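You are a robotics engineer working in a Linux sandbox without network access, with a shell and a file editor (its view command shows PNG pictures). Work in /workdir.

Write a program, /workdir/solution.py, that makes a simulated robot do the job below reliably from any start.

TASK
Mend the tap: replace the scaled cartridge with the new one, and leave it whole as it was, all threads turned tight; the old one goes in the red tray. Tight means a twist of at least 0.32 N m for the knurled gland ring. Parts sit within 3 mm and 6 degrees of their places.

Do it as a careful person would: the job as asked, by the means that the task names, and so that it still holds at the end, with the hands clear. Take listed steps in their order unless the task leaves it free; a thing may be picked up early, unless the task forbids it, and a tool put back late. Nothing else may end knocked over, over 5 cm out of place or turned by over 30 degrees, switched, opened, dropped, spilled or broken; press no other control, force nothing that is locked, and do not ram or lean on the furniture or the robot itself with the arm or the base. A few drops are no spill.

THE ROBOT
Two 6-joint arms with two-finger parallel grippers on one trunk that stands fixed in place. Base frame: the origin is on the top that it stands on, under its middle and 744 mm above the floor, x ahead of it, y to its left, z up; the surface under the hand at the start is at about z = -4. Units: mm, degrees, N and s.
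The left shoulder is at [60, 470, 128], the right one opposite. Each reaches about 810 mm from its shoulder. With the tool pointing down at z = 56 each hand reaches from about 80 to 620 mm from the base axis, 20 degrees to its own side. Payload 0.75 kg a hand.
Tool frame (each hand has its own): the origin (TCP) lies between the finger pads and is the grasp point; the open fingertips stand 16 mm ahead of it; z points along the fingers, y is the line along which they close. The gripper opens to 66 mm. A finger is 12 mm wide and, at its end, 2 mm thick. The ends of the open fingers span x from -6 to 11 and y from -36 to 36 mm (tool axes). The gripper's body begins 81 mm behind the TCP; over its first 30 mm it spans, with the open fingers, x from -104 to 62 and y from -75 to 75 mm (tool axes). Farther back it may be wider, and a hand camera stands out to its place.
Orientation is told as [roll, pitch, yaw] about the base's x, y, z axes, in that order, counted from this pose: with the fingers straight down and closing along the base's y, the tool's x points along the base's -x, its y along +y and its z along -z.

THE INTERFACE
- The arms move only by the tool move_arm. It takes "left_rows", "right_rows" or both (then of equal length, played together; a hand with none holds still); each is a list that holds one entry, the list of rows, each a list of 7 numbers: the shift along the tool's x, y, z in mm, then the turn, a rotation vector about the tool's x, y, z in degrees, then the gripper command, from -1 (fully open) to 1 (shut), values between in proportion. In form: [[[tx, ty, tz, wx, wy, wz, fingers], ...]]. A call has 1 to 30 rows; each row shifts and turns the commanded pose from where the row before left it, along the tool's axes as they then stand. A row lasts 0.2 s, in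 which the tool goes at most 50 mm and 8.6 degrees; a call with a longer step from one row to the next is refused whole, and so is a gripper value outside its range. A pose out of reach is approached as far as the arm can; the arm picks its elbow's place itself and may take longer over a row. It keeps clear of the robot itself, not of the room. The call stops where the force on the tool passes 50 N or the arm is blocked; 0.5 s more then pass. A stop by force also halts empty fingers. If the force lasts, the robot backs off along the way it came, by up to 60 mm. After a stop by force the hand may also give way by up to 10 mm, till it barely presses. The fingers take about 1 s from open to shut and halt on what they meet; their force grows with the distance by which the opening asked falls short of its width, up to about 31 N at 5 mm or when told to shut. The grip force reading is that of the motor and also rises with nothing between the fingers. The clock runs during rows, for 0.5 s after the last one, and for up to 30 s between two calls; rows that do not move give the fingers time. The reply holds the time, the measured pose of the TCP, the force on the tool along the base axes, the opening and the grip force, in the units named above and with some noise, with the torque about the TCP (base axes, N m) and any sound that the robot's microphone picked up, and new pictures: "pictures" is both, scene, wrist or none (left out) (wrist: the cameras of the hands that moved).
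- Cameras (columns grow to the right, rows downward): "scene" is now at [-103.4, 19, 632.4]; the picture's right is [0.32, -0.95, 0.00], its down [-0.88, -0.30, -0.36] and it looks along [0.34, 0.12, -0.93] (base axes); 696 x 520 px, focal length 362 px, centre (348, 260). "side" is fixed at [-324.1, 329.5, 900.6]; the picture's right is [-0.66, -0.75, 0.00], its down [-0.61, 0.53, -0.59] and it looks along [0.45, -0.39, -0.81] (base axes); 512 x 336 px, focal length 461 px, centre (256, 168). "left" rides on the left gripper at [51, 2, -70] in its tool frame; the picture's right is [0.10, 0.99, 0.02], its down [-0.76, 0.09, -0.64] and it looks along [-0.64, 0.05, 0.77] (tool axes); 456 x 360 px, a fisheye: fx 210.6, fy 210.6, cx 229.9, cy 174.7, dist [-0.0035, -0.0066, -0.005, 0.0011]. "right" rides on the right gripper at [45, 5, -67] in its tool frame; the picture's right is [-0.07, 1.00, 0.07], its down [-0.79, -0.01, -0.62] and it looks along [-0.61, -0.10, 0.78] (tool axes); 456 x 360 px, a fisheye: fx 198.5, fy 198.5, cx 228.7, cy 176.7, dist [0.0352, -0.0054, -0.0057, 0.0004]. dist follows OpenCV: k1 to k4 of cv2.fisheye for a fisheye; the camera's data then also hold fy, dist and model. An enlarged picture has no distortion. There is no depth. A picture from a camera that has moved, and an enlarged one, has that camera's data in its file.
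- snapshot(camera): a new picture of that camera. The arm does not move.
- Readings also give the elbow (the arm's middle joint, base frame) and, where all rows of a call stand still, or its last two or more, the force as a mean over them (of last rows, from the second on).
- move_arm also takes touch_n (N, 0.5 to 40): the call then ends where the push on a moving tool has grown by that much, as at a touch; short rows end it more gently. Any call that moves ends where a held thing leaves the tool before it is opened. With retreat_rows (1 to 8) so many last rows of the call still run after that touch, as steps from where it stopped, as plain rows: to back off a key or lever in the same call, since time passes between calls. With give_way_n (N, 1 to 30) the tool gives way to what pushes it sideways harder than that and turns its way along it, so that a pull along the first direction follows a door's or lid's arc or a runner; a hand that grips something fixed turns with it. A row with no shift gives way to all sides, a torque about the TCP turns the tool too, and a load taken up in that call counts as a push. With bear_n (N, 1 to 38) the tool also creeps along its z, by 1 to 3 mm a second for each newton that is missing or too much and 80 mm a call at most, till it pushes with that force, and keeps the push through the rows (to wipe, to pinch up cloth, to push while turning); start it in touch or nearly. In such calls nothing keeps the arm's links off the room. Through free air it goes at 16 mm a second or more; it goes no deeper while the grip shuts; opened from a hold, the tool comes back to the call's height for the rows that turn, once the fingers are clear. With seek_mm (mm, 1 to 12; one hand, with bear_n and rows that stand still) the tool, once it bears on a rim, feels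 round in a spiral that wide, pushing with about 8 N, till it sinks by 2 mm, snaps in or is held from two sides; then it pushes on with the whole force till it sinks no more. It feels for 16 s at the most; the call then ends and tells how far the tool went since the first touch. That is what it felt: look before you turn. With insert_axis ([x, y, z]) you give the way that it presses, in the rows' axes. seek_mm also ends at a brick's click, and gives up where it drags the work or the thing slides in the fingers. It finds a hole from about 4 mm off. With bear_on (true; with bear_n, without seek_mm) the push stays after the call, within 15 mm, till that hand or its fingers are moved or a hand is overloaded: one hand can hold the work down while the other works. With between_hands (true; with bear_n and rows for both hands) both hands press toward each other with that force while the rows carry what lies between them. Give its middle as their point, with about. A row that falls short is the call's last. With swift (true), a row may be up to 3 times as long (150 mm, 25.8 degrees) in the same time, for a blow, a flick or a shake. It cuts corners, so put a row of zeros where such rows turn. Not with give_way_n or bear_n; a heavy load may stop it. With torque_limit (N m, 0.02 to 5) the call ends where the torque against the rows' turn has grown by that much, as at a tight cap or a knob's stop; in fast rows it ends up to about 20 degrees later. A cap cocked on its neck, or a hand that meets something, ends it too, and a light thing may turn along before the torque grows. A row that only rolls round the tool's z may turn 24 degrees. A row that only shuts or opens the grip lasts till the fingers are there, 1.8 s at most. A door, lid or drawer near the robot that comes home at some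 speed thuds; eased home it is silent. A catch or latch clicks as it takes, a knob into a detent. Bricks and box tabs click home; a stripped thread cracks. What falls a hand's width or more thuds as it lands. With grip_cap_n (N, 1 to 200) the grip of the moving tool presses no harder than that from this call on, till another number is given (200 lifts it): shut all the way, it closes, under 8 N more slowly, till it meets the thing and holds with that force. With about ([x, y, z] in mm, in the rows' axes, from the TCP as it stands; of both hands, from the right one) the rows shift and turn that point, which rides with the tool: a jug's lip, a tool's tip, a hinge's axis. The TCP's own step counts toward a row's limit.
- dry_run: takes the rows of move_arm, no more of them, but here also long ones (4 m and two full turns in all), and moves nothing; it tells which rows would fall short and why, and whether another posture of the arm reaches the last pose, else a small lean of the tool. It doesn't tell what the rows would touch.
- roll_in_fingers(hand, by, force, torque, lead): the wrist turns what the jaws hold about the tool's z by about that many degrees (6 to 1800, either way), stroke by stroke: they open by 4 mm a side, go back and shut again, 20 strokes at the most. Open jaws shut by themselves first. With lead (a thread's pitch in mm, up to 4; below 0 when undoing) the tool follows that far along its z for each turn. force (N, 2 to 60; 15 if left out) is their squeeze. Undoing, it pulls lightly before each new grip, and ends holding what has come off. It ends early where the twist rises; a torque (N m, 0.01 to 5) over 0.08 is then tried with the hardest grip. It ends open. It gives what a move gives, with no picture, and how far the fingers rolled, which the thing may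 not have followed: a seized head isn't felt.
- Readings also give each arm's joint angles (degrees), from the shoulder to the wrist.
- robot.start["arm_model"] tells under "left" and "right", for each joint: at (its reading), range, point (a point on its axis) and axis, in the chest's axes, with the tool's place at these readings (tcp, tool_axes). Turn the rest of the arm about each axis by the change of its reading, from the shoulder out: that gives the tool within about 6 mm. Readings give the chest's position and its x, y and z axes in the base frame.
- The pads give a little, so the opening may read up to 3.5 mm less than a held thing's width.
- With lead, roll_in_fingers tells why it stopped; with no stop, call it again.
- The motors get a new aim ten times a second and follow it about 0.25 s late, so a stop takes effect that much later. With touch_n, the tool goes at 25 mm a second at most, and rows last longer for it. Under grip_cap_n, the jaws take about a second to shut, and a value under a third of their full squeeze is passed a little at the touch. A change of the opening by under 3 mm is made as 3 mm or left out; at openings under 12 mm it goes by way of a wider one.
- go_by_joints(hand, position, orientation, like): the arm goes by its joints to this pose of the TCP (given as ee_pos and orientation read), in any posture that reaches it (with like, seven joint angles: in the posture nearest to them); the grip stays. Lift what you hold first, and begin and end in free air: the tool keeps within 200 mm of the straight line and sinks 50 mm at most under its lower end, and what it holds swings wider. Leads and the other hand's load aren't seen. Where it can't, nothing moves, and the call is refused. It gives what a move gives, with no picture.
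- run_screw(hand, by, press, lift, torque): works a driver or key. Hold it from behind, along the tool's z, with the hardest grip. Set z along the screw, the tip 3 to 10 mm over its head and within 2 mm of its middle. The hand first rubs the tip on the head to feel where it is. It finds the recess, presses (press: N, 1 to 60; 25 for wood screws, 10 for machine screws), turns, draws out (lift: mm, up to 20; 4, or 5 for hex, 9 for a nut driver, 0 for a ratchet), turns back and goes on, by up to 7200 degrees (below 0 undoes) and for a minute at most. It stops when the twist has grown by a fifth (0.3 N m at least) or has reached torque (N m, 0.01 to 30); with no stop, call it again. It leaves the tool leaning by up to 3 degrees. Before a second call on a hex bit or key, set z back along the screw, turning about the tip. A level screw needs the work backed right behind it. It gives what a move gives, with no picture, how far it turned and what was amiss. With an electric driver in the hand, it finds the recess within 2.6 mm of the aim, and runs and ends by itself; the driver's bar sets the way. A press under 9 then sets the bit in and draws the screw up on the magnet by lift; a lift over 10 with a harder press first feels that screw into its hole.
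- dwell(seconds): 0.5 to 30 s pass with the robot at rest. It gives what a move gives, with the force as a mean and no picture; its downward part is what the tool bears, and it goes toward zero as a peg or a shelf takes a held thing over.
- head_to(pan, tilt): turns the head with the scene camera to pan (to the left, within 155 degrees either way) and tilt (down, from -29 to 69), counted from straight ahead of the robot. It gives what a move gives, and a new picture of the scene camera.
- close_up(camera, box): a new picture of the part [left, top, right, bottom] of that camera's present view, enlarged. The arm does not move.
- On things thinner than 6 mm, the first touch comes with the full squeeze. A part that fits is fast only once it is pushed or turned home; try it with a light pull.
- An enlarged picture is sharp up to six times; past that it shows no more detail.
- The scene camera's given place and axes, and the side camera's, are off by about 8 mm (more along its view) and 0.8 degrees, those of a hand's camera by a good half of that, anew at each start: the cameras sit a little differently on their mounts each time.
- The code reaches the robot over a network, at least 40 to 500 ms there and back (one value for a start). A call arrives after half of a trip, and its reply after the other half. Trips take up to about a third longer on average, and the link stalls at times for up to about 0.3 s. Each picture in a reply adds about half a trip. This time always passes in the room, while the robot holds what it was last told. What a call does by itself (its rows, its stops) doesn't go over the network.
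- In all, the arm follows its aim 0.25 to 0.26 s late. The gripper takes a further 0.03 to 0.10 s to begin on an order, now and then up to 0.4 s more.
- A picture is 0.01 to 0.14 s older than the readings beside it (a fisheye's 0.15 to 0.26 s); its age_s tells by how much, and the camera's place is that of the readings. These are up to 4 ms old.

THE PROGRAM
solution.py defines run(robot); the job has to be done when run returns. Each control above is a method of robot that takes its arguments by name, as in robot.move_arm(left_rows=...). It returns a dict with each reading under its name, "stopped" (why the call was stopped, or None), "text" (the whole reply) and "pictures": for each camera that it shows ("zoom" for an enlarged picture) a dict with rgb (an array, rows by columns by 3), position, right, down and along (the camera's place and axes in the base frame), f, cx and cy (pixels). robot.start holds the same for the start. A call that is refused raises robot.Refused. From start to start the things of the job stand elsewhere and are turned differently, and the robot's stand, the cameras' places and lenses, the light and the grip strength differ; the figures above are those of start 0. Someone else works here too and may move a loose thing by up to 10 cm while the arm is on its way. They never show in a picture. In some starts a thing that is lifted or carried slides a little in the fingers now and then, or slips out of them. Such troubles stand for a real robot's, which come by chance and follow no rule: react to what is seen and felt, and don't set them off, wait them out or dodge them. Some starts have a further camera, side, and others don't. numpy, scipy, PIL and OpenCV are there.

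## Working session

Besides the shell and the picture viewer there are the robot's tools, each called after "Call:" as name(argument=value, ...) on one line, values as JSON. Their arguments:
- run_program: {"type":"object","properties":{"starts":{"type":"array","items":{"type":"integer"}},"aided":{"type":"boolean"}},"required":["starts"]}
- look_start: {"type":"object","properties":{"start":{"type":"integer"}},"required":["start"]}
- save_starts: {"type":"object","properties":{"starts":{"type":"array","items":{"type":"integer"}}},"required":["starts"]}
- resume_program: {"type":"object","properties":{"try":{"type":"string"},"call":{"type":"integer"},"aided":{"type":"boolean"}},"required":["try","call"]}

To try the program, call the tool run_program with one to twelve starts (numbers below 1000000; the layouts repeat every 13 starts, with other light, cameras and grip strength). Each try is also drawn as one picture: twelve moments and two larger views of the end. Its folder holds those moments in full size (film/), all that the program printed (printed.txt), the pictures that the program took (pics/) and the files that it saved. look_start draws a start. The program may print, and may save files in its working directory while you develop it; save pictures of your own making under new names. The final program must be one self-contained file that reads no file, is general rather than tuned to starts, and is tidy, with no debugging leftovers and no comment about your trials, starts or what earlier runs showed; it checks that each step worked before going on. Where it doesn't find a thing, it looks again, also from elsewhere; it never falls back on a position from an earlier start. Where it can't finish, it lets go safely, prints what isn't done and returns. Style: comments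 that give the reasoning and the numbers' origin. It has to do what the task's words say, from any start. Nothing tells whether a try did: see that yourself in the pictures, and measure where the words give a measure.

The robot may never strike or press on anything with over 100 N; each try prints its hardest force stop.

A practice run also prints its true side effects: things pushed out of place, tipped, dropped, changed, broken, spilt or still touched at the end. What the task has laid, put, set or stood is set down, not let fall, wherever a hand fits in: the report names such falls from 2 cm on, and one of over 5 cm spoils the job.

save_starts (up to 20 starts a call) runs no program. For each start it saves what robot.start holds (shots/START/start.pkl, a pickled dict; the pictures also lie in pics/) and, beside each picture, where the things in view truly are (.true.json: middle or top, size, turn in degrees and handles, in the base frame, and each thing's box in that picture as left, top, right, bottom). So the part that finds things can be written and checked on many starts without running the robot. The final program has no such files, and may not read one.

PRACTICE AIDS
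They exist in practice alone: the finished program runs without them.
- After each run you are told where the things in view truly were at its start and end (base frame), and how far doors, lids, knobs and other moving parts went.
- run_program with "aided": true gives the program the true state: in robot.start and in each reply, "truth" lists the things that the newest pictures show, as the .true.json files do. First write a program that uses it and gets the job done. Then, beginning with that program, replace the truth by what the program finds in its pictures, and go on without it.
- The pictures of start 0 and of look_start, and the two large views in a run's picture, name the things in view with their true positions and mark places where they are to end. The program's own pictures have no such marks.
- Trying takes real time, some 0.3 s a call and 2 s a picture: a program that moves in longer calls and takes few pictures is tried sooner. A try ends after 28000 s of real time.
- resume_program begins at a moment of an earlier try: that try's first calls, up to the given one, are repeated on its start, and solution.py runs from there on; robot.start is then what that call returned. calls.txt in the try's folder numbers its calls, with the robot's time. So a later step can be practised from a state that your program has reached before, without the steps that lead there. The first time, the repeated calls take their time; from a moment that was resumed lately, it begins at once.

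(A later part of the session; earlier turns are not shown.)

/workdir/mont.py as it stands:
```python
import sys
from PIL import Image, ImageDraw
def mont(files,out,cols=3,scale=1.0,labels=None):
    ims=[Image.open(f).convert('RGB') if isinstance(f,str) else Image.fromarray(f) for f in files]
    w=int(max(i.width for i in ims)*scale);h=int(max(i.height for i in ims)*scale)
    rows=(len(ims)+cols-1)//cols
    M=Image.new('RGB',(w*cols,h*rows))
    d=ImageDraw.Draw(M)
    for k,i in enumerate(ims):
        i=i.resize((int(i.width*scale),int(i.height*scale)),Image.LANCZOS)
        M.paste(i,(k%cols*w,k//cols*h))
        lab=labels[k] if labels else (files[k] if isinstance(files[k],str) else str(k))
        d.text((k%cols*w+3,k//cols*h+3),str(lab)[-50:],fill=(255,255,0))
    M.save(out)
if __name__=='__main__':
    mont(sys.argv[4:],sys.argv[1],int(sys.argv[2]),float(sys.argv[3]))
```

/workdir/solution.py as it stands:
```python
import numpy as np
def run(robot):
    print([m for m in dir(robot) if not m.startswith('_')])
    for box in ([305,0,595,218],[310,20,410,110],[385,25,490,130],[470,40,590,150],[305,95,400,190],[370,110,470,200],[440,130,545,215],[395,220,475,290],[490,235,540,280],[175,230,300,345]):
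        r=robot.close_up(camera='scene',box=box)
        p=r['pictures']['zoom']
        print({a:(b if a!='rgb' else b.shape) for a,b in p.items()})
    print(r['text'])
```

Call:
run_program(starts=[8], aided=true)

```text
start 8: the program ran to its end; ended at 4 s after 10 calls; force stops 0; side effects: none; picture: runs/002_start8/film.png
truly, at the start (base frame, mm): new cartridge middle [141.0, -292.0, 24.0], turned -99.0 degrees; knurled gland ring middle [119.0, -126.0, 89.0], turned 15.0 degrees; blue tap knob middle [119.0, -126.0, 119.0], turned -90.0 degrees; scaled cartridge middle [119.0, -126.0, 91.0], turned -90.0 degrees; red tray top [80.0, 201.0, -3.0], turned -50.0 degrees; leaflet middle [379.0, -125.0, 123.0], turned -105.0 degrees
truly, at the end (base frame, mm): new cartridge middle [141.0, -292.0, 24.0], turned -99.0 degrees; knurled gland ring middle [119.0, -126.0, 89.0], turned 15.0 degrees; blue tap knob middle [119.0, -126.0, 119.0], turned -90.0 degrees; scaled cartridge middle [119.0, -126.0, 91.0], turned -90.0 degrees; red tray top [80.0, 201.0, -3.0], turned -50.0 degrees; leaflet middle [379.0, -125.0, 123.0], turned -105.0 degrees
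 , -0.3624]), 'along': array([ 0.3623,  0.0066, -0.932 ]), 'f': 841.7, 'cx': 104.7, 'cy': 620.2, 'age_s': 0.036, 'rgb': (520, 696, 3)}
{'position': array([-100.3,    1.1,  632.4]), 'right': array([ 0.0183, -0.9998,  0.    ]), 'down': array([-0.9319, -0.0171, -0.3624]), 'along': array([ 0.3623,  0.0066, -0.932 ]), 'f': 2038.8, 'cx': 278.7, 'cy': 1386.7, 'age_s': 0.02, 'rgb': (520, 696, 3)}
{'position': array([-100.3,    1.1,  632.4]), 'right': array([ 0.0183, -0.9998,  0.    ]), 'down': array([-0.9319, -0.0171, -0.3624]), 'along': array([ 0.3623,  0.0066, -0.932 ]), 'f': 1747.5, 'cx': -95.2, 'cy': 1163.8, 'age_s': 0.027, 'rgb': (520, 696, 3)}
{'position': array([-100.3,    1.1,  632.4]), 'right': array([ 0.0183, -0.9998,  0.    ]), 'down': array([-0.9319, -0.0171, -0.3624]), 'along': array([ 0.3623,  0.0066, -0.932 ]), 'f': 1668.1, 'cx': -512.4, 'cy': 1040.0, 'age_s': 0.02, 'rgb': (520, 696, 3)}
{'position': array([-100.3,    1.1,  632.4]), 'right': array([ 0.0183, -0.9998,  0.    ]), 'down': array([-0.9319, -0.0171, -0.3624]), 'along': array([ 0.3623,  0.0066, -0.932 ]), 'f': 1931.5, 'cx': 323.4, 'cy': 903.2, 'age_s': 0.017, 'rgb': (520, 696, 3)}
{'position': array([-100.3,    1.1,  632.4]), 'right': array([ 0.0183, -0.9998,  0.    ]), 'down': array([-0.9319, -0.0171, -0.3624]), 'along': array([ 0.3623,  0.0066, -0.932 ]), 'f': 2038.8, 'cx': -68.0, 'cy': 866.7, 'age_s': 0.028, 'rgb': (520, 696, 3)}
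{'position': array([-100.3,    1.1,  632.4]), 'right': array([ 0.0183, -0.9998,  0.    ]), 'down': array([-0.9319, -0.0171, -0.3624]), 'along': array([ 0.3623,  0.0066, -0.932 ]), 'f': 2158.7, 'cx': -536.0, 'cy': 795.3, 'age_s': 0.015, 'rgb': (520, 696, 3)}
{'position': array([-100.3,    1.1,  632.4]), 'right': array([ 0.0183, -0.9998,  0.    ]), 'down': array([-0.9319, -0.0171, -0.3624]), 'along': array([ 0.3623,  0.0066, -0.932 ]), 'f': 2621.3, 'cx': -298.3, 'cy': 297.1, 'age_s': 0.035, 'rgb': (520, 696, 3)}
{'position': array([-100.3,    1.1,  632.4]), 'right': array([ 0.0183, -0.9998,  0.    ]), 'down': array([-0.9319, -0.0171, -0.3624]), 'along': array([ 0.3623,  0.0066, -0.932 ]), 'f': 4077.5, 'cx': -1581.8, 'cy': 288.9, 'age_s': 0.032, 'rgb': (520, 696, 3)}
{'position': array([-100.3,    1.1,  632.4]), 'right': array([ 0.0183, -0.9998,  0.    ]), 'down': array([-0.9319, -0.0171, -0.3624]), 'along': array([ 0.3623,  0.0066, -0.932 ]), 'f': 1595.6, 'cx': 847.7, 'cy': 135.7, 'age_s': 0.042, 'rgb': (520, 696, 3)}
4.52 times; it has an f, cx and cy of its own
```

```bash
cd /workdir; ls -R runs/002_start8 | head -60; head -c 600 runs/002_start8/printed.txt; cat runs/002_start8/calls.txt; python3 mont.py tmp/a.png 3 0.95 $(ls runs/002_start8/pics/*zoom.png | tail -9)
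```

```text
runs/002_start8:
calls.txt
film
film.png
pics
printed.txt
solution.py

runs/002_start8/film:
00_0s.png
01_0s.png
02_0s.png
03_0s.png
04_0s.png
05_0s.png
06_4s.png
07_4s.png
08_4s.png
09_4s.png
10_4s.png
11_4s.png

runs/002_start8/pics:
000_left.json
000_left.png
000_right.json
000_right.png
000_scene.json
000_scene.png
000_side.json
000_side.png
001_zoom.json
001_zoom.png
002_zoom.json
002_zoom.png
003_zoom.json
003_zoom.png
004_zoom.json
004_zoom.png
005_zoom.json
005_zoom.png
006_zoom.json
006_zoom.png
007_zoom.json
007_zoom.png
008_zoom.json
008_zoom.png
009_zoom.json
009_zoom.png
010_zoom.json
010_zoom.png
['Refused', 'start']
{'position': array([-100.3,    1.1,  632.4]), 'right': array([ 0.0183, -0.9998,  0.    ]), 'down': array([-0.9319, -0.017 , -0.3624]), 'along': array([ 0.3623,  0.0066, -0.932 ]), 'f': 841.7, 'cx': 104.7, 'cy': 620.2, 'age_s': 0.036, 'rgb': (520, 696, 3)}
{'position': array([-100.3,    1.1,  632.4]), 'right': array([ 0.0183, -0.9998,  0.    ]), 'down': array([-0.9319, -0.0171, -0.3624]), 'along': array([ 0.3623,  0.0066, -0.932 ]), 'f': 2038.8, 'cx': 278.7, 'cy': 1386.7, 'age_s': 0.02, 'rgb': (520, 696, 3)}
{'position': array([-100.3,    1.1,  632.4]), 'right': array([ 0.01 0.2 s close_up
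2 0.6 s close_up
3 1.1 s close_up
4 1.5 s close_up
5 1.9 s close_up
6 2.4 s close_up
7 2.8 s close_up
8 3.2 s close_up
9 3.6 s close_up
10 4.0 s close_up
```

View /workdir/tmp/a.png

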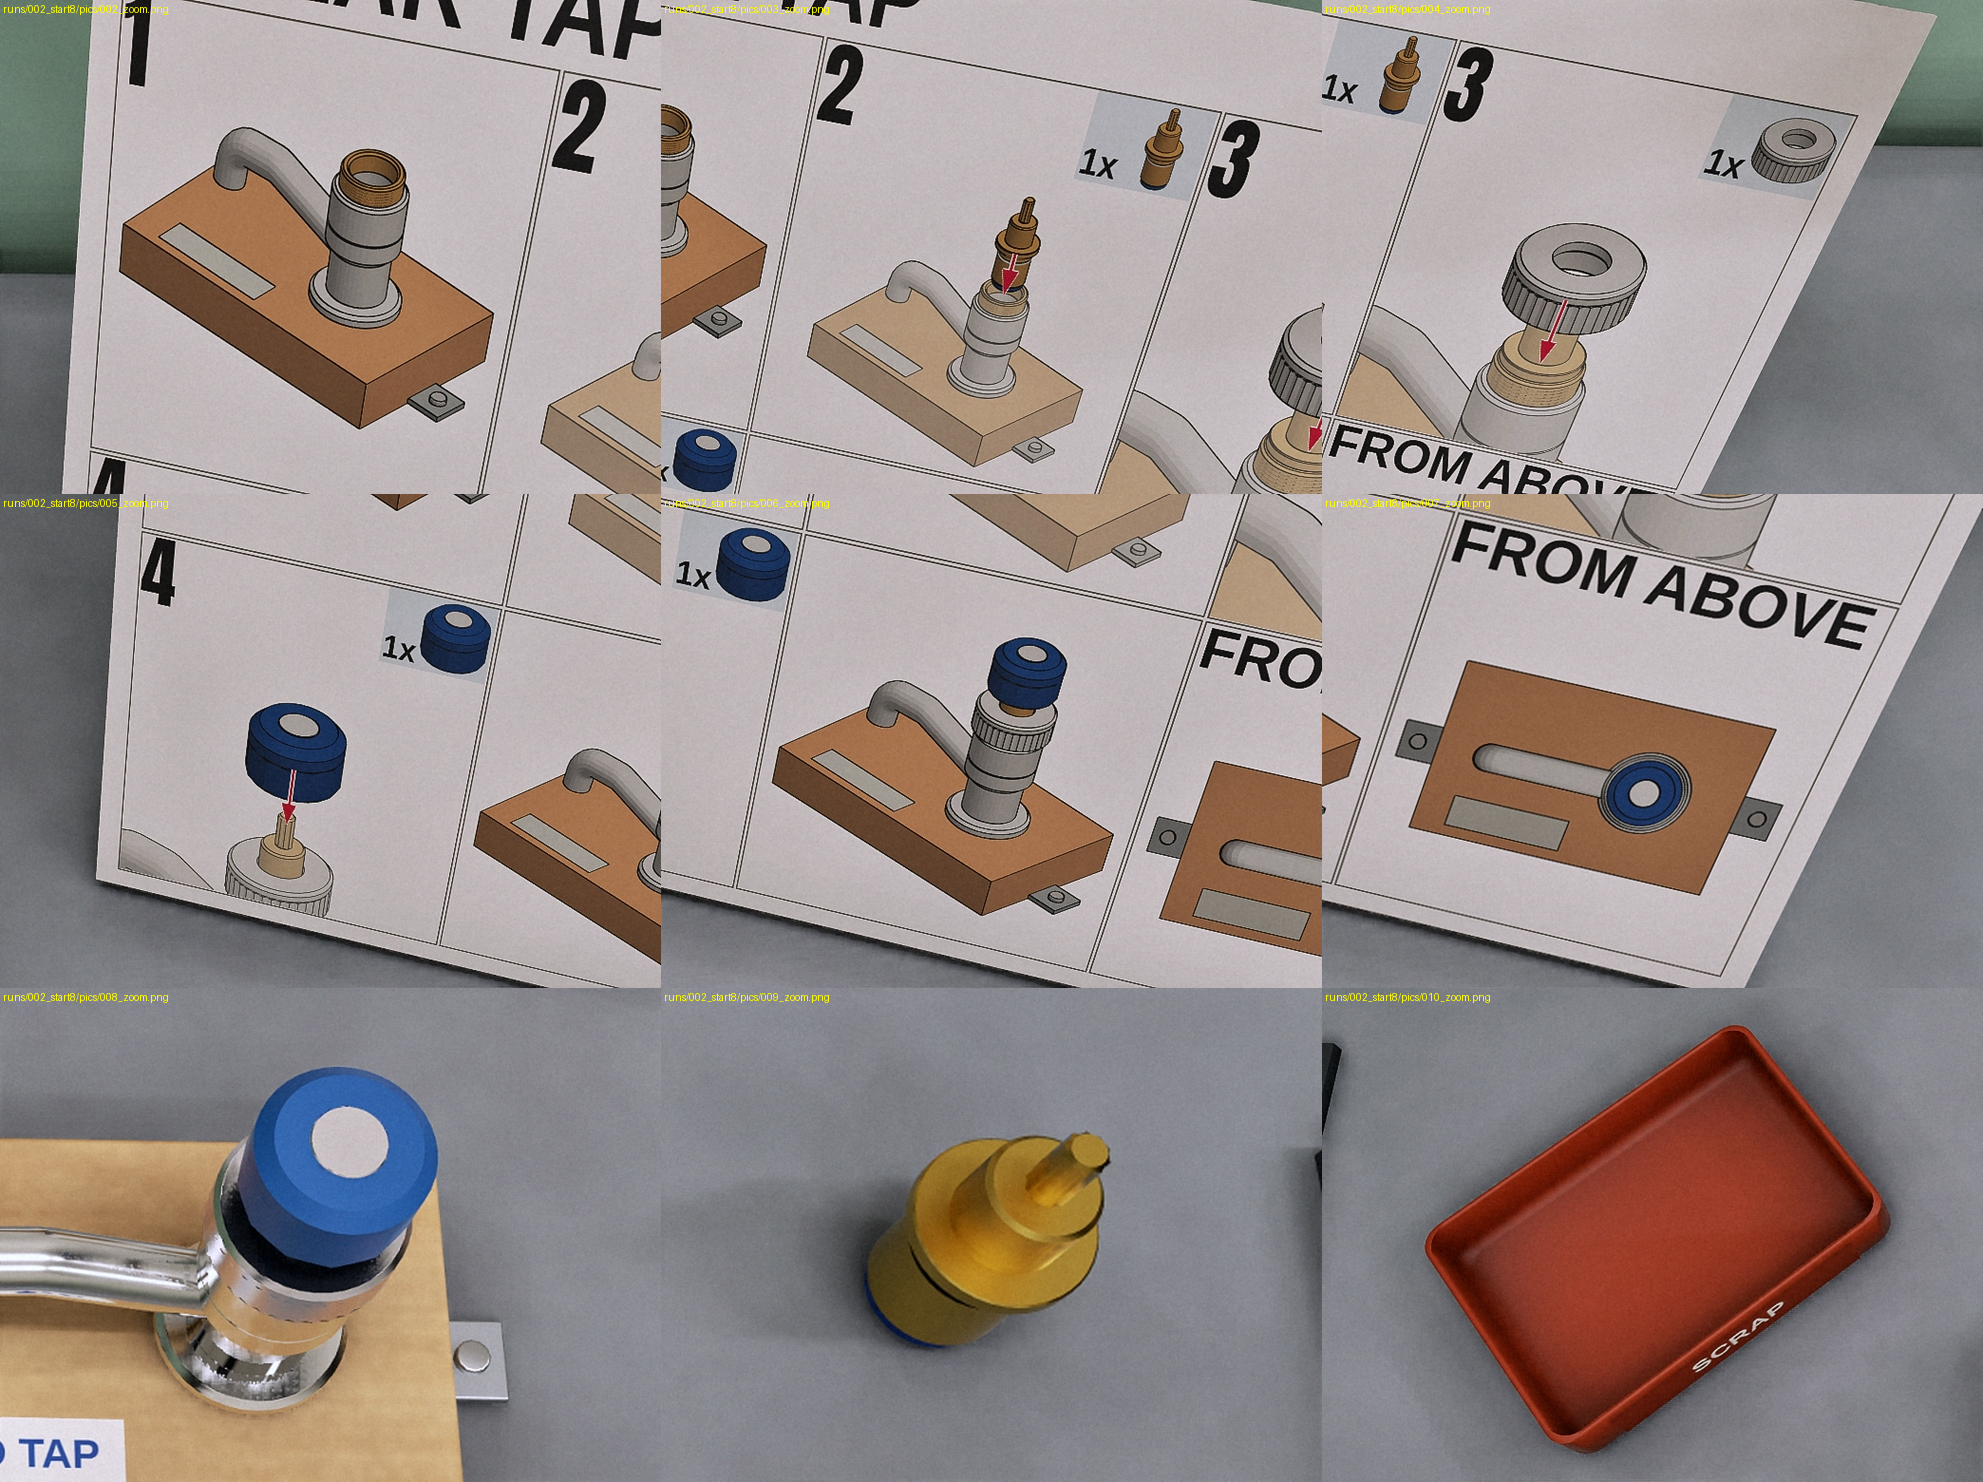

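```bash
cd /workdir; cat > lib0.py <<'E'
import numpy as np, pickle
from scipy.spatial.transform import Rotation as Rot
R0=np.diag([-1.,1,-1])
def Rof(o): return Rot.from_euler('xyz',o,degrees=True).as_matrix()@R0
LOG=[]
class B:
    def __init__(s,robot):
        s.r=robot; s.last=robot.start; LOG.append(('start',{},robot.start))
    def call(s,name,**k):
        r=getattr(s.r,name)(**k)
        if 'left_ee_pos' in r: s.last=r
        LOG.append((name,k,r))
        return r
    def pose(s,h): return np.array(s.last[h+'_ee_pos']),Rof(s.last[h+'_orientation'])
    def rows(s,p0,Ra,p1,Rb,g,step=30,n=None):
        rv=Rot.from_matrix(Ra.T@Rb).as_rotvec()
        n=n or int(max(1,np.ceil(np.linalg.norm(p1-p0)/step),np.ceil(np.degrees(np.linalg.norm(rv))/8)))
        out=[];R=Ra
        for i in range(n):
            out.append([*map(float,R.T@(p1-p0)/n),*map(float,np.degrees(rv)/n),float(g)])
            R=R@Rot.from_rotvec(rv/n).as_matrix()
        return out
    def go(s,h,p,o,g,step=30,hold=0,**k):
        p0,Ra=s.pose(h)
        rows=s.rows(p0,Ra,np.array(p,float),Rof(o),g,step)+[[0,0,0,0,0,0,float(g)]]*hold
        r=s.call('move_arm',**{h+'_rows':[rows]},**k)
        s.show(h,f'go {np.round(p,1)} {o}')
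        return r
    def rel(s,h,d,g,step=30,hold=0,**k):
        p0,Ra=s.pose(h)
        rows=s.rows(p0,Ra,p0+np.array(d,float),Ra,g,step)+[[0,0,0,0,0,0,float(g)]]*hold
        r=s.call('move_arm',**{h+'_rows':[rows]},**k)
        s.show(h,f'rel {d} {k}')
        return r
    def show(s,h,t):
        r=s.last
        print(len(LOG)-1,t,'| t',r['clock'],'p',r[h+'_ee_pos'],'o',r[h+'_orientation'],'F',r[h+'_force'],'T',r[h+'_ft_torque'],'w',r[h+'_gripper_width'],r[h+'_grasp_force'],r['stopped'])
        ex=[l for l in r['text'].split('\n') if not l.startswith(('left_','right_','chest','head','clock'))]
        if ex: print('     ',ex)
def dump():
    pickle.dump(LOG,open('log.pkl','wb'))
E
cat > e1.py <<'E'
def run(robot):
    b=B(robot);h='right'
    T={t['name']:t for t in robot.start['truth']}
    k=np.array(T['blue tap knob']['centre'])
    try:
        b.go(h,[200,-300,320],[0,0,0],-1)
        r=b.go(h,[k[0],k[1],240],[0,0,0],-1,pictures='both')
        print(r['text']); print([x for x in r])
        for i in range(3): b.rel(h,[0,0,0],-1)
        for i in range(6): b.rel(h,[1,0,0],-1)
        for i in range(6): b.rel(h,[-1,0,0],-1)
        for i in range(6): b.rel(h,[0,1,0],-1)
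        for i in range(6): b.rel(h,[0,-1,0],-1)
        for i in range(4): b.rel(h,[0,0,1],-1)
        for i in range(4): b.rel(h,[0,0,-1],-1)
        r=b.go(h,[k[0],k[1],170],[0,0,0],-1,hold=2,pictures='both')
        r=b.go(h,[k[0],k[1],170],[0,0,90],-1,hold=2,pictures='both')
        r=b.go(h,[k[0],k[1],170],[0,0,45],1,hold=2,pictures='both')
        r=b.call('close_up',camera='right',box=[150,60,330,200])
        print(r['text'],{a:b_ for a,b_ in r['pictures']['zoom'].items() if a!='rgb'})
        r=b.call('dry_run',right_rows=[[[0,400,0,0,0,0,1]]]); print(r)
    finally: dump()
E
cat lib0.py e1.py > solution.py
```

```text
(no output)
```

Call:
run_program(starts=[8], aided=true)

```text
start 8: the program ran to its end; ended at 48 s after 42 calls; force stops 0; side effects: none; picture: runs/003_start8/film.png
truly, at the start (base frame, mm): new cartridge middle [141.0, -292.0, 24.0], turned -99.0 degrees; knurled gland ring middle [119.0, -126.0, 89.0], turned 15.0 degrees; blue tap knob middle [119.0, -126.0, 119.0], turned -90.0 degrees; scaled cartridge middle [119.0, -126.0, 91.0], turned -90.0 degrees; red tray top [80.0, 201.0, -3.0], turned -50.0 degrees; leaflet middle [379.0, -125.0, 123.0], turned -105.0 degrees
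truly, at the end (base frame, mm): new cartridge middle [141.0, -292.0, 24.0], turned -99.0 degrees; knurled gland ring middle [119.0, -126.0, 89.0], turned 15.0 degrees; blue tap knob middle [119.0, -126.0, 119.0], turned -90.0 degrees; red tray top [80.0, 201.0, -3.0], turned -50.0 degrees; leaflet middle [379.0, -125.0, 123.0], turned -105.0 degrees; red tray middle [80.0, 201.0, 9.0], turned -50.0 degrees
, -128.0, 240.8] o [-0.8, -0.5, 0.1] F [0.7, 5.0, 3.3] T [-0.41, 0.14, -0.01] w 65.9 0.0 None
      ["right joints allow a turn about the tool's z of: [90.0, -250.0]"]
37 rel [0, 0, -1] {} | t 38.5 p [115.7, -127.7, 240.3] o [-0.7, -0.5, 0.1] F [1.3, 9.1, 6.0] T [-0.43, 0.13, -0.04] w 65.9 0.1 None
      ["right joints allow a turn about the tool's z of: [90.0, -250.0]"]
38 go [ 119. -126.  170.] [0, 0, 0] | t 40.4 p [119.5, -125.7, 176.8] o [1.0, -0.5, 0.1] F [-1.1, 2.6, 5.8] T [-0.48, 0.0, 0.0] w 65.9 0.1 None
      ["right joints allow a turn about the tool's z of: [90.0, -250.0]"]
39 go [ 119. -126.  170.] [0, 0, 90] | t 44.2 p [118.5, -126.0, 167.4] o [0.2, -0.1, 89.6] F [0.3, 3.9, 6.1] T [-0.42, 0.01, -0.04] w 65.9 0.0 None
      ["right joints allow a turn about the tool's z of: [180.0, -160.0]"]
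40 go [ 119. -126.  170.] [0, 0, 45] | t 46.9 p [118.6, -126.1, 167.4] o [0.2, 0.1, 45.8] F [-1.5, -5.4, -1.2] T [0.33, -0.06, 0.05] w 0.0 22.5 None
      ["right joints allow a turn about the tool's z of: [140.0, -210.0]"]
2.12 times; it has an f, cx and cy of its own {'position': array([  82.6, -161.8,  232.1]), 'right': array([-0.6548,  0.755 , -0.0347]), 'down': array([0.6179, 0.5614, 0.5505]), 'along': array([ 0.4351,  0.339 , -0.8342]), 'f': 464.4, 'cx': 171.8, 'cy': 347.3, 'age_s': 0.164}
{'stopped': None, 'text': "right hand would fall short: row 1 (row 1: the arm would meet the robot's body; short by 279.0 mm and 0.0 degrees; no clear posture reaches the last pose from here)", 'right hand would fall short': "row 1 (row 1: the arm would meet the robot's body; short by 279.0 mm and 0.0 degrees; no clear posture reaches the last pose from here)", 'truth': [{'name': 'new cartridge', 'centre': [141.0, -292.0, 24.0], 'size': [30.0, 30.0, 61.0], 'yaw': -99.0, 'tilt': 0, 'foot_top_z': [-7.0, 55.0]}, {'name': 'knurled gland ring', 'centre': [119.0, -126.0, 89.0], 'size': [45.0, 45.0, 16.0], 'yaw': 15.0, 'tilt': 0, 'foot_top_z': [81.0, 96.0]}, {'name': 'blue tap knob', 'centre': [119.0, -126.0, 119.0], 'size': [39.0, 39.0, 24.0], 'yaw': -90.0, 'tilt': 0, 'foot_top_z': [107.0, 131.0]}, {'name': 'red tray', 'top': [80.0, 201.0, -3.0], 'size': [143.0, 98.0], 'yaw': -50.0}, {'name': 'leaflet', 'centre': [379.0, -125.0, 123.0], 'size': [412.0, 189.0, 260.0], 'yaw': -105.0, 'tilt': 0, 'foot_top_z': [-7.0, 253.0]}, {'name': 'red tray', 'centre': [80.0, 201.0, 9.0], 'size': [158.0, 111.0, 32.0], 'yaw': -50.0, 'tilt': 0, 'foot_top_z': [-7.0, 25.0]}], 'pictures': {}}
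```

Call:
save_starts(starts=[13,14,15,16,17,18,19,20,21,22,23,24,25,26,35,48,61,32,45,27])

```text
shots/13: start.pkl, pics/000_scene.true.json, pics/000_right.true.json, pics/000_left.true.json, pics/000_side.true.json
shots/14: start.pkl, pics/000_scene.true.json, pics/000_right.true.json, pics/000_left.true.json, pics/000_side.true.json
shots/15: start.pkl, pics/000_scene.true.json, pics/000_right.true.json, pics/000_left.true.json, pics/000_side.true.json
shots/16: start.pkl, pics/000_scene.true.json, pics/000_right.true.json, pics/000_left.true.json, pics/000_side.true.json
shots/17: start.pkl, pics/000_scene.true.json, pics/000_right.true.json, pics/000_left.true.json, pics/000_side.true.json
shots/18: start.pkl, pics/000_scene.true.json, pics/000_right.true.json, pics/000_left.true.json, pics/000_side.true.json
shots/19: start.pkl, pics/000_scene.true.json, pics/000_right.true.json, pics/000_left.true.json, pics/000_side.true.json
shots/20: start.pkl, pics/000_scene.true.json, pics/000_right.true.json, pics/000_left.true.json, pics/000_side.true.json
shots/21: start.pkl, pics/000_scene.true.json, pics/000_right.true.json, pics/000_left.true.json, pics/000_side.true.json
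shots/22: start.pkl, pics/000_scene.true.json, pics/000_right.true.json, pics/000_left.true.json, pics/000_side.true.json
shots/23: start.pkl, pics/000_scene.true.json, pics/000_right.true.json, pics/000_left.true.json, pics/000_side.true.json
shots/24: start.pkl, pics/000_scene.true.json, pics/000_right.true.json, pics/000_left.true.json, pics/000_side.true.json
shots/25: start.pkl, pics/000_scene.true.json, pics/000_right.true.json, pics/000_left.true.json, pics/000_side.true.json
shots/26: start.pkl, pics/000_scene.true.json, pics/000_right.true.json, pics/000_left.true.json, pics/000_side.true.json
shots/35: start.pkl, pics/000_scene.true.json, pics/000_right.true.json, pics/000_left.true.json, pics/000_side.true.json
shots/48: start.pkl, pics/000_scene.true.json, pics/000_right.true.json, pics/000_left.true.json, pics/000_side.true.json
shots/61: start.pkl, pics/000_scene.true.json, pics/000_right.true.json, pics/000_left.true.json, pics/000_side.true.json
shots/32: start.pkl, pics/000_scene.true.json, pics/000_right.true.json, pics/000_left.true.json, pics/000_side.true.json
shots/45: start.pkl, pics/000_scene.true.json, pics/000_right.true.json, pics/000_left.true.json, pics/000_side.true.json
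shots/27: start.pkl, pics/000_scene.true.json, pics/000_right.true.json, pics/000_left.true.json, pics/000_side.true.json
```

```bash
cd /workdir; grep -v "joints allow" runs/003_start8/printed.txt | head -62 | cut -c1-170; ls runs/003_start8 runs/003_start8/pics; python3 -c "
import json,pickle,glob
ids=sorted([int(x.split('/')[1]) for x in glob.glob('shots/*')],key=lambda i:(i%13,i))
for i in ids:
    d=json.load(open(f'shots/{i}/pics/000_scene.true.json'))['things']
    T={t['name']:t for t in d[::-1]}
    print(i%13,i,*[(T[n].get('centre') or T[n]['top'],T[n]['size'][-1],T[n]['yaw']) if n in T else None for n in ['new cartridge','knurled gland ring','red tray','leaflet']])
" | sed 's/\.0//g'
```

```text
1 go [ 200 -300  320] [0, 0, 0] | t 1.7 p [203.2, -296.8, 317.1] o [-0.4, -0.1, 0.0] F [7.3, 7.3, 6.8] T [0.36, -0.22, 0.07] w 65.9 0.0 None
2 go [ 119. -126.  240.] [0, 0, 0] | t 3.8 p [116.1, -134.0, 241.4] o [-0.4, -0.5, 0.1] F [-0.4, -11.4, -4.5] T [-0.44, 0.16, 0.04] w 65.9 0.0 None
clock: 3.8
left_ee_pos: [396.7, 471.0, 298.2]
left_orientation: [-0.1, 0.5, 0.0]
left_force: [-2.3, -0.3, -2.3]
left_ft_torque: [-0.01, -0.15, 0.0]
left_gripper_width: 65.9
left_grasp_force: 0.0
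left_joint angles: [-0.2, -2.5, 0.0, 79.5, 0.1, 103.6, -0.2]
left_elbow: [105.9, 470.0, 429.9]
right_ee_pos: [116.1, -134.0, 241.4]
right_orientation: [-0.4, -0.5, 0.1]
right_force: [-0.4, -11.4, -4.5]
right_ft_torque: [-0.44, 0.16, 0.04]
right_gripper_width: 65.9
right_grasp_force: 0.0
right_joint angles: [80.9, -3.4, 0.0, 91.5, -0.6, 92.2, 80.7]
right_elbow: [67.0, -429.1, 431.1]
chest position: [0.0, 0.0, 127.9]
chest axes: [[1.0, 0.0, 0.0], [0.0, 1.0, 0.0], [0.0, 0.0, 1.0]]
head pan, tilt: [1.0, 68.8]
3 rel [0, 0, 0] {} | t 5.1 p [115.7, -133.1, 241.0] o [-0.3, -0.6, 0.1] F [-1.2, -12.0, -5.7] T [-0.45, 0.13, 0.05] w 65.9 0.0 None
4 rel [0, 0, 0] {} | t 6.1 p [115.7, -133.1, 241.0] o [-0.3, -0.6, 0.1] F [-1.1, -11.8, -5.3] T [-0.46, 0.14, 0.04] w 65.9 0.0 None
5 rel [0, 0, 0] {} | t 7.1 p [115.7, -133.1, 241.0] o [-0.3, -0.6, 0.1] F [-0.9, -11.9, -5.6] T [-0.4, 0.14, 0.04] w 65.9 0.1 None
6 rel [1, 0, 0] {} | t 8.1 p [115.7, -132.6, 240.8] o [-0.3, -0.6, 0.1] F [-1.4, -11.0, -5.3] T [-0.43, 0.15, 0.0] w 65.9 0.1 None
7 rel [1, 0, 0] {} | t 9.1 p [116.1, -131.4, 241.8] o [-0.2, -0.6, 0.1] F [-2.6, -11.5, -5.6] T [-0.13, 0.09, -0.05] w 65.9 0.0 None
8 rel [1, 0, 0] {} | t 10.1 p [117.0, -131.5, 241.0] o [-0.3, -0.6, 0.1] F [-3.2, -11.8, -6.1] T [-0.32, 0.1, -0.02] w 65.9 0.0 None
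9 rel [1, 0, 0] {} | t 11.1 p [118.1, -131.3, 241.9] o [-0.2, -0.6, 0.1] F [-3.4, -11.5, -6.7] T [-0.09, 0.08, 0.0] w 65.9 0.1 None
10 rel [1, 0, 0] {} | t 12.0 p [118.7, -131.0, 241.3] o [-0.3, -0.6, 0.1] F [-2.1, -11.3, -4.7] T [-0.17, 0.11, -0.02] w 65.9 0.0 None
11 rel [1, 0, 0] {} | t 13.0 p [120.0, -130.5, 241.8] o [-0.2, -0.6, 0.1] F [-3.3, -12.4, -6.6] T [0.03, 0.08, -0.03] w 65.9 0.1 None
12 rel [-1, 0, 0] {} | t 14.0 p [120.0, -130.5, 241.8] o [-0.2, -0.6, 0.1] F [-1.5, -10.3, -7.5] T [0.14, 0.06, -0.02] w 65.9 0.0 None
13 rel [-1, 0, 0] {} | t 14.9 p [119.4, -130.2, 241.9] o [-0.2, -0.6, 0.1] F [0.0, -6.0, -1.3] T [-0.23, 0.11, 0.07] w 65.9 0.0 None
14 rel [-1, 0, 0] {} | t 15.9 p [118.5, -130.1, 241.6] o [-0.2, -0.6, 0.1] F [0.0, -8.7, -5.4] T [0.11, 0.06, 0.03] w 65.9 0.0 None
15 rel [-1, 0, 0] {} | t 16.9 p [117.8, -130.0, 242.0] o [-0.2, -0.6, 0.1] F [-0.1, -9.4, -5.6] T [0.13, 0.06, 0.04] w 65.9 0.2 None
16 rel [-1, 0, 0] {} | t 17.9 p [117.3, -130.0, 241.7] o [-0.2, -0.6, 0.1] F [0.7, -9.2, -5.3] T [0.09, 0.06, 0.06] w 65.9 0.1 None
17 rel [-1, 0, 0] {} | t 18.9 p [116.8, -129.9, 241.6] o [-0.2, -0.6, 0.1] F [0.0, -4.8, -1.9] T [0.05, 0.05, 0.02] w 65.9 0.0 None
18 rel [0, 1, 0] {} | t 19.9 p [116.1, -129.7, 241.9] o [-0.2, -0.6, 0.1] F [0.2, -9.0, -5.2] T [0.05, 0.04, 0.06] w 65.9 0.1 None
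19 rel [0, 1, 0] {} | t 20.8 p [116.2, -129.4, 241.9] o [-0.1, -0.6, 0.1] F [-1.1, -11.9, -7.4] T [0.15, 0.08, 0.02] w 65.9 0.1 None
20 rel [0, 1, 0] {} | t 21.8 p [116.5, -127.9, 241.7] o [-0.1, -0.6, 0.1] F [-0.8, -12.7, -8.2] T [0.03, 0.09, 0.06] w 65.9 0.0 None
21 rel [0, 1, 0] {} | t 22.8 p [116.5, -127.9, 241.7] o [-0.1, -0.6, 0.1] F [-2.4, -11.9, -6.9] T [0.0, 0.1, 0.06] w 65.9 0.0 None
22 rel [0, 1, 0] {} | t 23.8 p [116.7, -126.2, 242.3] o [0.0, -0.6, 0.1] F [-0.9, -12.2, -7.2] T [0.24, 0.07, 0.03] w 65.9 0.1 None
23 rel [0, 1, 0] {} | t 24.8 p [116.2, -125.4, 242.1] o [0.0, -0.6, 0.1] F [-1.0, -12.9, -7.6] T [0.19, 0.08, 0.05] w 65.9 0.1 None
24 rel [0, -1, 0] {} | t 25.7 p [116.2, -125.4, 242.1] o [0.0, -0.6, 0.1] F [-0.8, -12.4, -7.6] T [0.19, 0.01, 0.04] w 65.9 0.1 None
25 rel [0, -1, 0] {} | t 26.7 p [116.2, -125.4, 242.1] o [0.0, -0.6, 0.1] F [-0.1, -6.1, -2.7] T [0.06, 0.1, 0.03] w 65.9 0.1 None
26 rel [0, -1, 0] {} | t 27.7 p [116.2, -125.4, 242.1] o [0.0, -0.6, 0.1] F [-0.8, -3.4, -2.7] T [0.33, 0.02, 0.04] w 65.9 0.1 None
27 rel [0, -1, 0] {} | t 28.7 p [116.2, -125.4, 242.1] o [0.0, -0.6, 0.1] F [1.1, 3.3, 3.7] T [-0.04, 0.1, 0.02] w 65.9 0.1 None
28 rel [0, -1, 0] {} | t 29.7 p [116.0, -126.0, 241.3] o [-0.1, -0.6, 0.1] F [3.8, 7.2, 5.9] T [-0.12, 0.12, 0.02] w 65.9 0.0 None
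29 rel [0, -1, 0] {} | t 30.7 p [116.0, -126.2, 240.9] o [-0.2, -0.6, 0.1] F [1.4, 8.2, 5.0] T [-0.08, 0.12, 0.01] w 65.9 0.0 None
30 rel [0, 0, 1] {} | t 31.6 p [116.0, -126.2, 240.9] o [-0.2, -0.6, 0.1] F [0.5, 7.4, 4.2] T [0.13, 0.03, 0.02] w 65.9 0.1 None
31 rel [0, 0, 1] {} | t 32.6 p [116.0, -126.2, 240.9] o [-0.2, -0.6, 0.1] F [0.4, 3.3, 0.4] T [0.44, -0.01, -0.01] w 65.9 0.0 None
32 rel [0, 0, 1] {} | t 33.6 p [115.9, -126.7, 240.8] o [-0.4, -0.6, 0.1] F [-0.8, -1.4, -3.2] T [0.44, 0.02, 0.01] w 65.9 0.1 None
33 rel [0, 0, 1] {} | t 34.6 p [115.6, -128.0, 240.8] o [-0.8, -0.5, 0.1] F [-0.9, -2.6, -6.0] T [0.46, 0.01, 0.03] w 65.9 0.1 None
34 rel [0, 0, -1] {} | t 35.6 p [115.6, -128.1, 240.8] o [-0.8, -0.5, 0.1] F [1.0, -1.6, -4.3] T [0.13, 0.08, 0.01] w 65.9 0.0 None
35 rel [0, 0, -1] {} | t 36.6 p [115.6, -128.1, 240.8] o [-0.8, -0.5, 0.1] F [-0.1, 1.5, -0.7] T [-0.14, 0.06, 0.01] w 65.9 0.1 None
36 rel [0, 0, -1] {} | t 37.6 p [115.7, -128.0, 240.8] o [-0.8, -0.5, 0.1] F [0.7, 5.0, 3.3] T [-0.41, 0.14, -0.01] w 65.9 0.0 None
37 rel [0, 0, -1] {} | t 38.5 p [115.7, -127.7, 240.3] o [-0.7, -0.5, 0.1] F [1.3, 9.1, 6.0] T [-0.43, 0.13, -0.04] w 65.9 0.1 None
38 go [ 119. -126.  170.] [0, 0, 0] | t 40.4 p [119.5, -125.7, 176.8] o [1.0, -0.5, 0.1] F [-1.1, 2.6, 5.8] T [-0.48, 0.0, 0.0] w 65.9 0.1 None
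39 go [ 119. -126.  170.] [0, 0, 90] | t 44.2 p [118.5, -126.0, 167.4] o [0.2, -0.1, 89.6] F [0.3, 3.9, 6.1] T [-0.42, 0.01, -0.04] w 65.9 0.0 None
40 go [ 119. -126.  170.] [0, 0, 45] | t 46.9 p [118.6, -126.1, 167.4] o [0.2, 0.1, 45.8] F [-1.5, -5.4, -1.2] T [0.33, -0.06, 0.05] w 0.0 22.5 None
2.12 times; it has an f, cx and cy of its own {'position': array([  82.6, -161.8,  232.1]), 'right': array([-0.6548,  0.755 , -0.0347]), 'down': array([0.6179, 0.5614, 0.
{'stopped': None, 'text': "right hand would fall short: row 1 (row 1: the arm would meet the robot's body; short by 279.0 mm and 0.0 degrees; no clear posture reaches the
runs/003_start8:
calls.txt
film
film.png
log.pkl
pics
printed.txt
solution.py

runs/003_start8/pics:
000_left.json
000_left.png
000_right.json
000_right.png
000_scene.json
000_scene.png
000_side.json
000_side.png
002_right.json
002_right.png
002_scene.json
002_scene.png
044_right.json
044_right.png
044_scene.json
044_scene.png
045_right.json
045_right.png
045_scene.json
045_scene.png
046_right.json
046_right.png
046_scene.json
046_scene.png
047_zoom.json
047_zoom.png
0 0 ([110, -191, 28], 65, -107) ([111, -55, 96], 17, -99) ([151, 264, 0], 110, -98) ([316, -243, 121], 250, -82)
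0 13 ([110, -191, 28], 65, -107) ([111, -55, 96], 17, -99) ([151, 264, 0], 110, -98) ([316, -243, 121], 250, -82)
0 26 ([110, -191, 28], 65, -107) ([111, -55, 96], 17, -99) ([151, 264, 0], 110, -98) ([316, -243, 121], 250, -82)
1 1 ([67, -342, 23], 63, -125) ([107, -121, 89], 16, -99) ([142, 188, -4], 99, -80) ([336, -167, 132], 279, -92)
1 14 ([67, -342, 23], 63, -125) ([107, -121, 89], 16, -99) ([142, 188, -4], 99, -80) ([336, -167, 132], 279, -92)
1 27 ([67, -342, 23], 63, -125) ([107, -121, 89], 16, -99) ([142, 188, -4], 99, -80) ([336, -167, 132], 279, -92)
2 2 ([158, -313, 22], 63, -94) ([137, -90, 88], 16, 109) ([48, 228, -6], 110, -111) ([358, -244, 125], 270, -69)
2 15 ([158, -313, 22], 63, -94) ([137, -90, 88], 16, 109) ([48, 228, -6], 110, -111) ([358, -244, 125], 270, -69)
3 3 ([49, -226, 31], 63, -108) ([119, -40, 99], 16, -63) ([81, 187, 4], 109, -81) ([324, -73, 126], 253, -104)
3 16 ([49, -226, 31], 63, -108) ([119, -40, 99], 16, -63) ([80, 187, 4], 109, -81) ([324, -73, 126], 253, -104)
4 4 ([5, -339, 23], 64, -99) ([114, -108, 90], 17, -91) ([110, 204, -5], 113, -86) ([342, -169, 121], 262, -84)
4 17 ([5, -339, 23], 64, -99) ([114, -108, 90], 17, -91) ([110, 204, -5], 113, -86) ([342, -169, 121], 262, -84)
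5 5 ([36, -243, 24], 63, -102) ([121, -21, 90], 16, -5) ([176, 265, -4], 99, -109) ([328, -225, 120], 256, -85)
5 18 ([36, -243, 24], 63, -102) ([121, -21, 90], 16, -5) ([176, 265, -4], 99, -109) ([328, -225, 120], 256, -85)
6 6 ([140, -357, 21], 62, -61) ([116, -125, 87], 16, -90) ([92, 191, -5], 105, -84) ([369, -219, 133], 286, -107)
6 19 ([140, -357, 21], 62, -61) ([116, -125, 87], 16, -90) ([92, 191, -5], 105, -84) ([369, -219, 133], 286, -107)
6 32 ([140, -357, 21], 62, -61) ([116, -125, 87], 16, -90) ([92, 191, -5], 105, -84) ([369, -219, 133], 286, -107)
6 45 ([140, -357, 21], 62, -61) ([116, -125, 87], 16, -90) ([92, 191, -5], 105, -84) ([369, -218, 133], 286, -107)
7 7 ([145, -345, 28], 65, -105) ([130, -104, 96], 17, -88) ([188, 110, -1], 114, -100) ([363, -194, 123], 254, -70)
7 20 ([145, -345, 28], 65, -105) ([130, -104, 96], 17, -88) ([188, 110, -1], 114, -100) ([363, -194, 123], 254, -70)
8 8 ([141, -292, 24], 61, -99) ([119, -126, 89], 16, 15) ([80, 201, -3], 98, -50) ([379, -125, 123], 260, -105)
8 21 ([141, -292, 24], 61, -99) ([119, -126, 89], 16, 15) ([80, 201, -3], 98, -50) ([379, -125, 123], 260, -105)
9 9 ([63, -52, 26], 62, -111) ([93, 119, 92], 16, -154) ([248, 371, -1], 105, -137) None
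9 22 ([63, -52, 26], 62, -111) ([93, 119, 92], 16, -154) ([248, 371, -1], 105, -137) None
9 35 ([63, -52, 26], 62, -111) ([93, 119, 92], 16, -154) ([248, 371, -1], 105, -137) None
9 48 ([63, -52, 26], 62, -111) ([93, 119, 92], 16, -154) ([248, 371, -1], 105, -137) None
9 61 ([63, -52, 26], 62, -111) ([93, 119, 92], 16, -154) ([248, 371, -1], 105, -137) None
10 10 ([98, -253, 26], 62, -66) ([139, -104, 92], 16, -123) ([125, 226, -1], 111, -115) ([437, -69, 131], 272, -69)
10 23 ([98, -253, 26], 62, -66) ([139, -104, 92], 16, -123) ([125, 226, -1], 111, -115) ([437, -69, 131], 272, -69)
11 11 ([177, -262, 30], 65, -100) ([139, -121, 100], 17, -27) ([58, 172, 2], 110, -86) ([359, -267, 131], 265, -89)
11 24 ([177, -262, 30], 65, -100) ([139, -121, 100], 17, -27) ([58, 172, 2], 110, -86) ([359, -267, 131], 265, -89)
12 12 ([127, -345, 32], 65, -115) ([128, -122, 100], 17, -2) ([128, 156, 3], 111, -61) ([401, -256, 136], 273, -109)
12 25 ([127, -345, 32], 65, -115) ([128, -122, 100], 17, -2) ([128, 156, 3], 111, -61) ([401, -256, 136], 273, -109)
```

```bash
cd /workdir; P=runs/003_start8/pics; python3 mont.py tmp/a.png 3 0.95 $P/002_right.png $P/044_right.png $P/045_right.png $P/044_scene.png $P/045_scene.png $P/046_scene.png $P/046_right.png $P/047_zoom.png
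```

```text
(no output)
```

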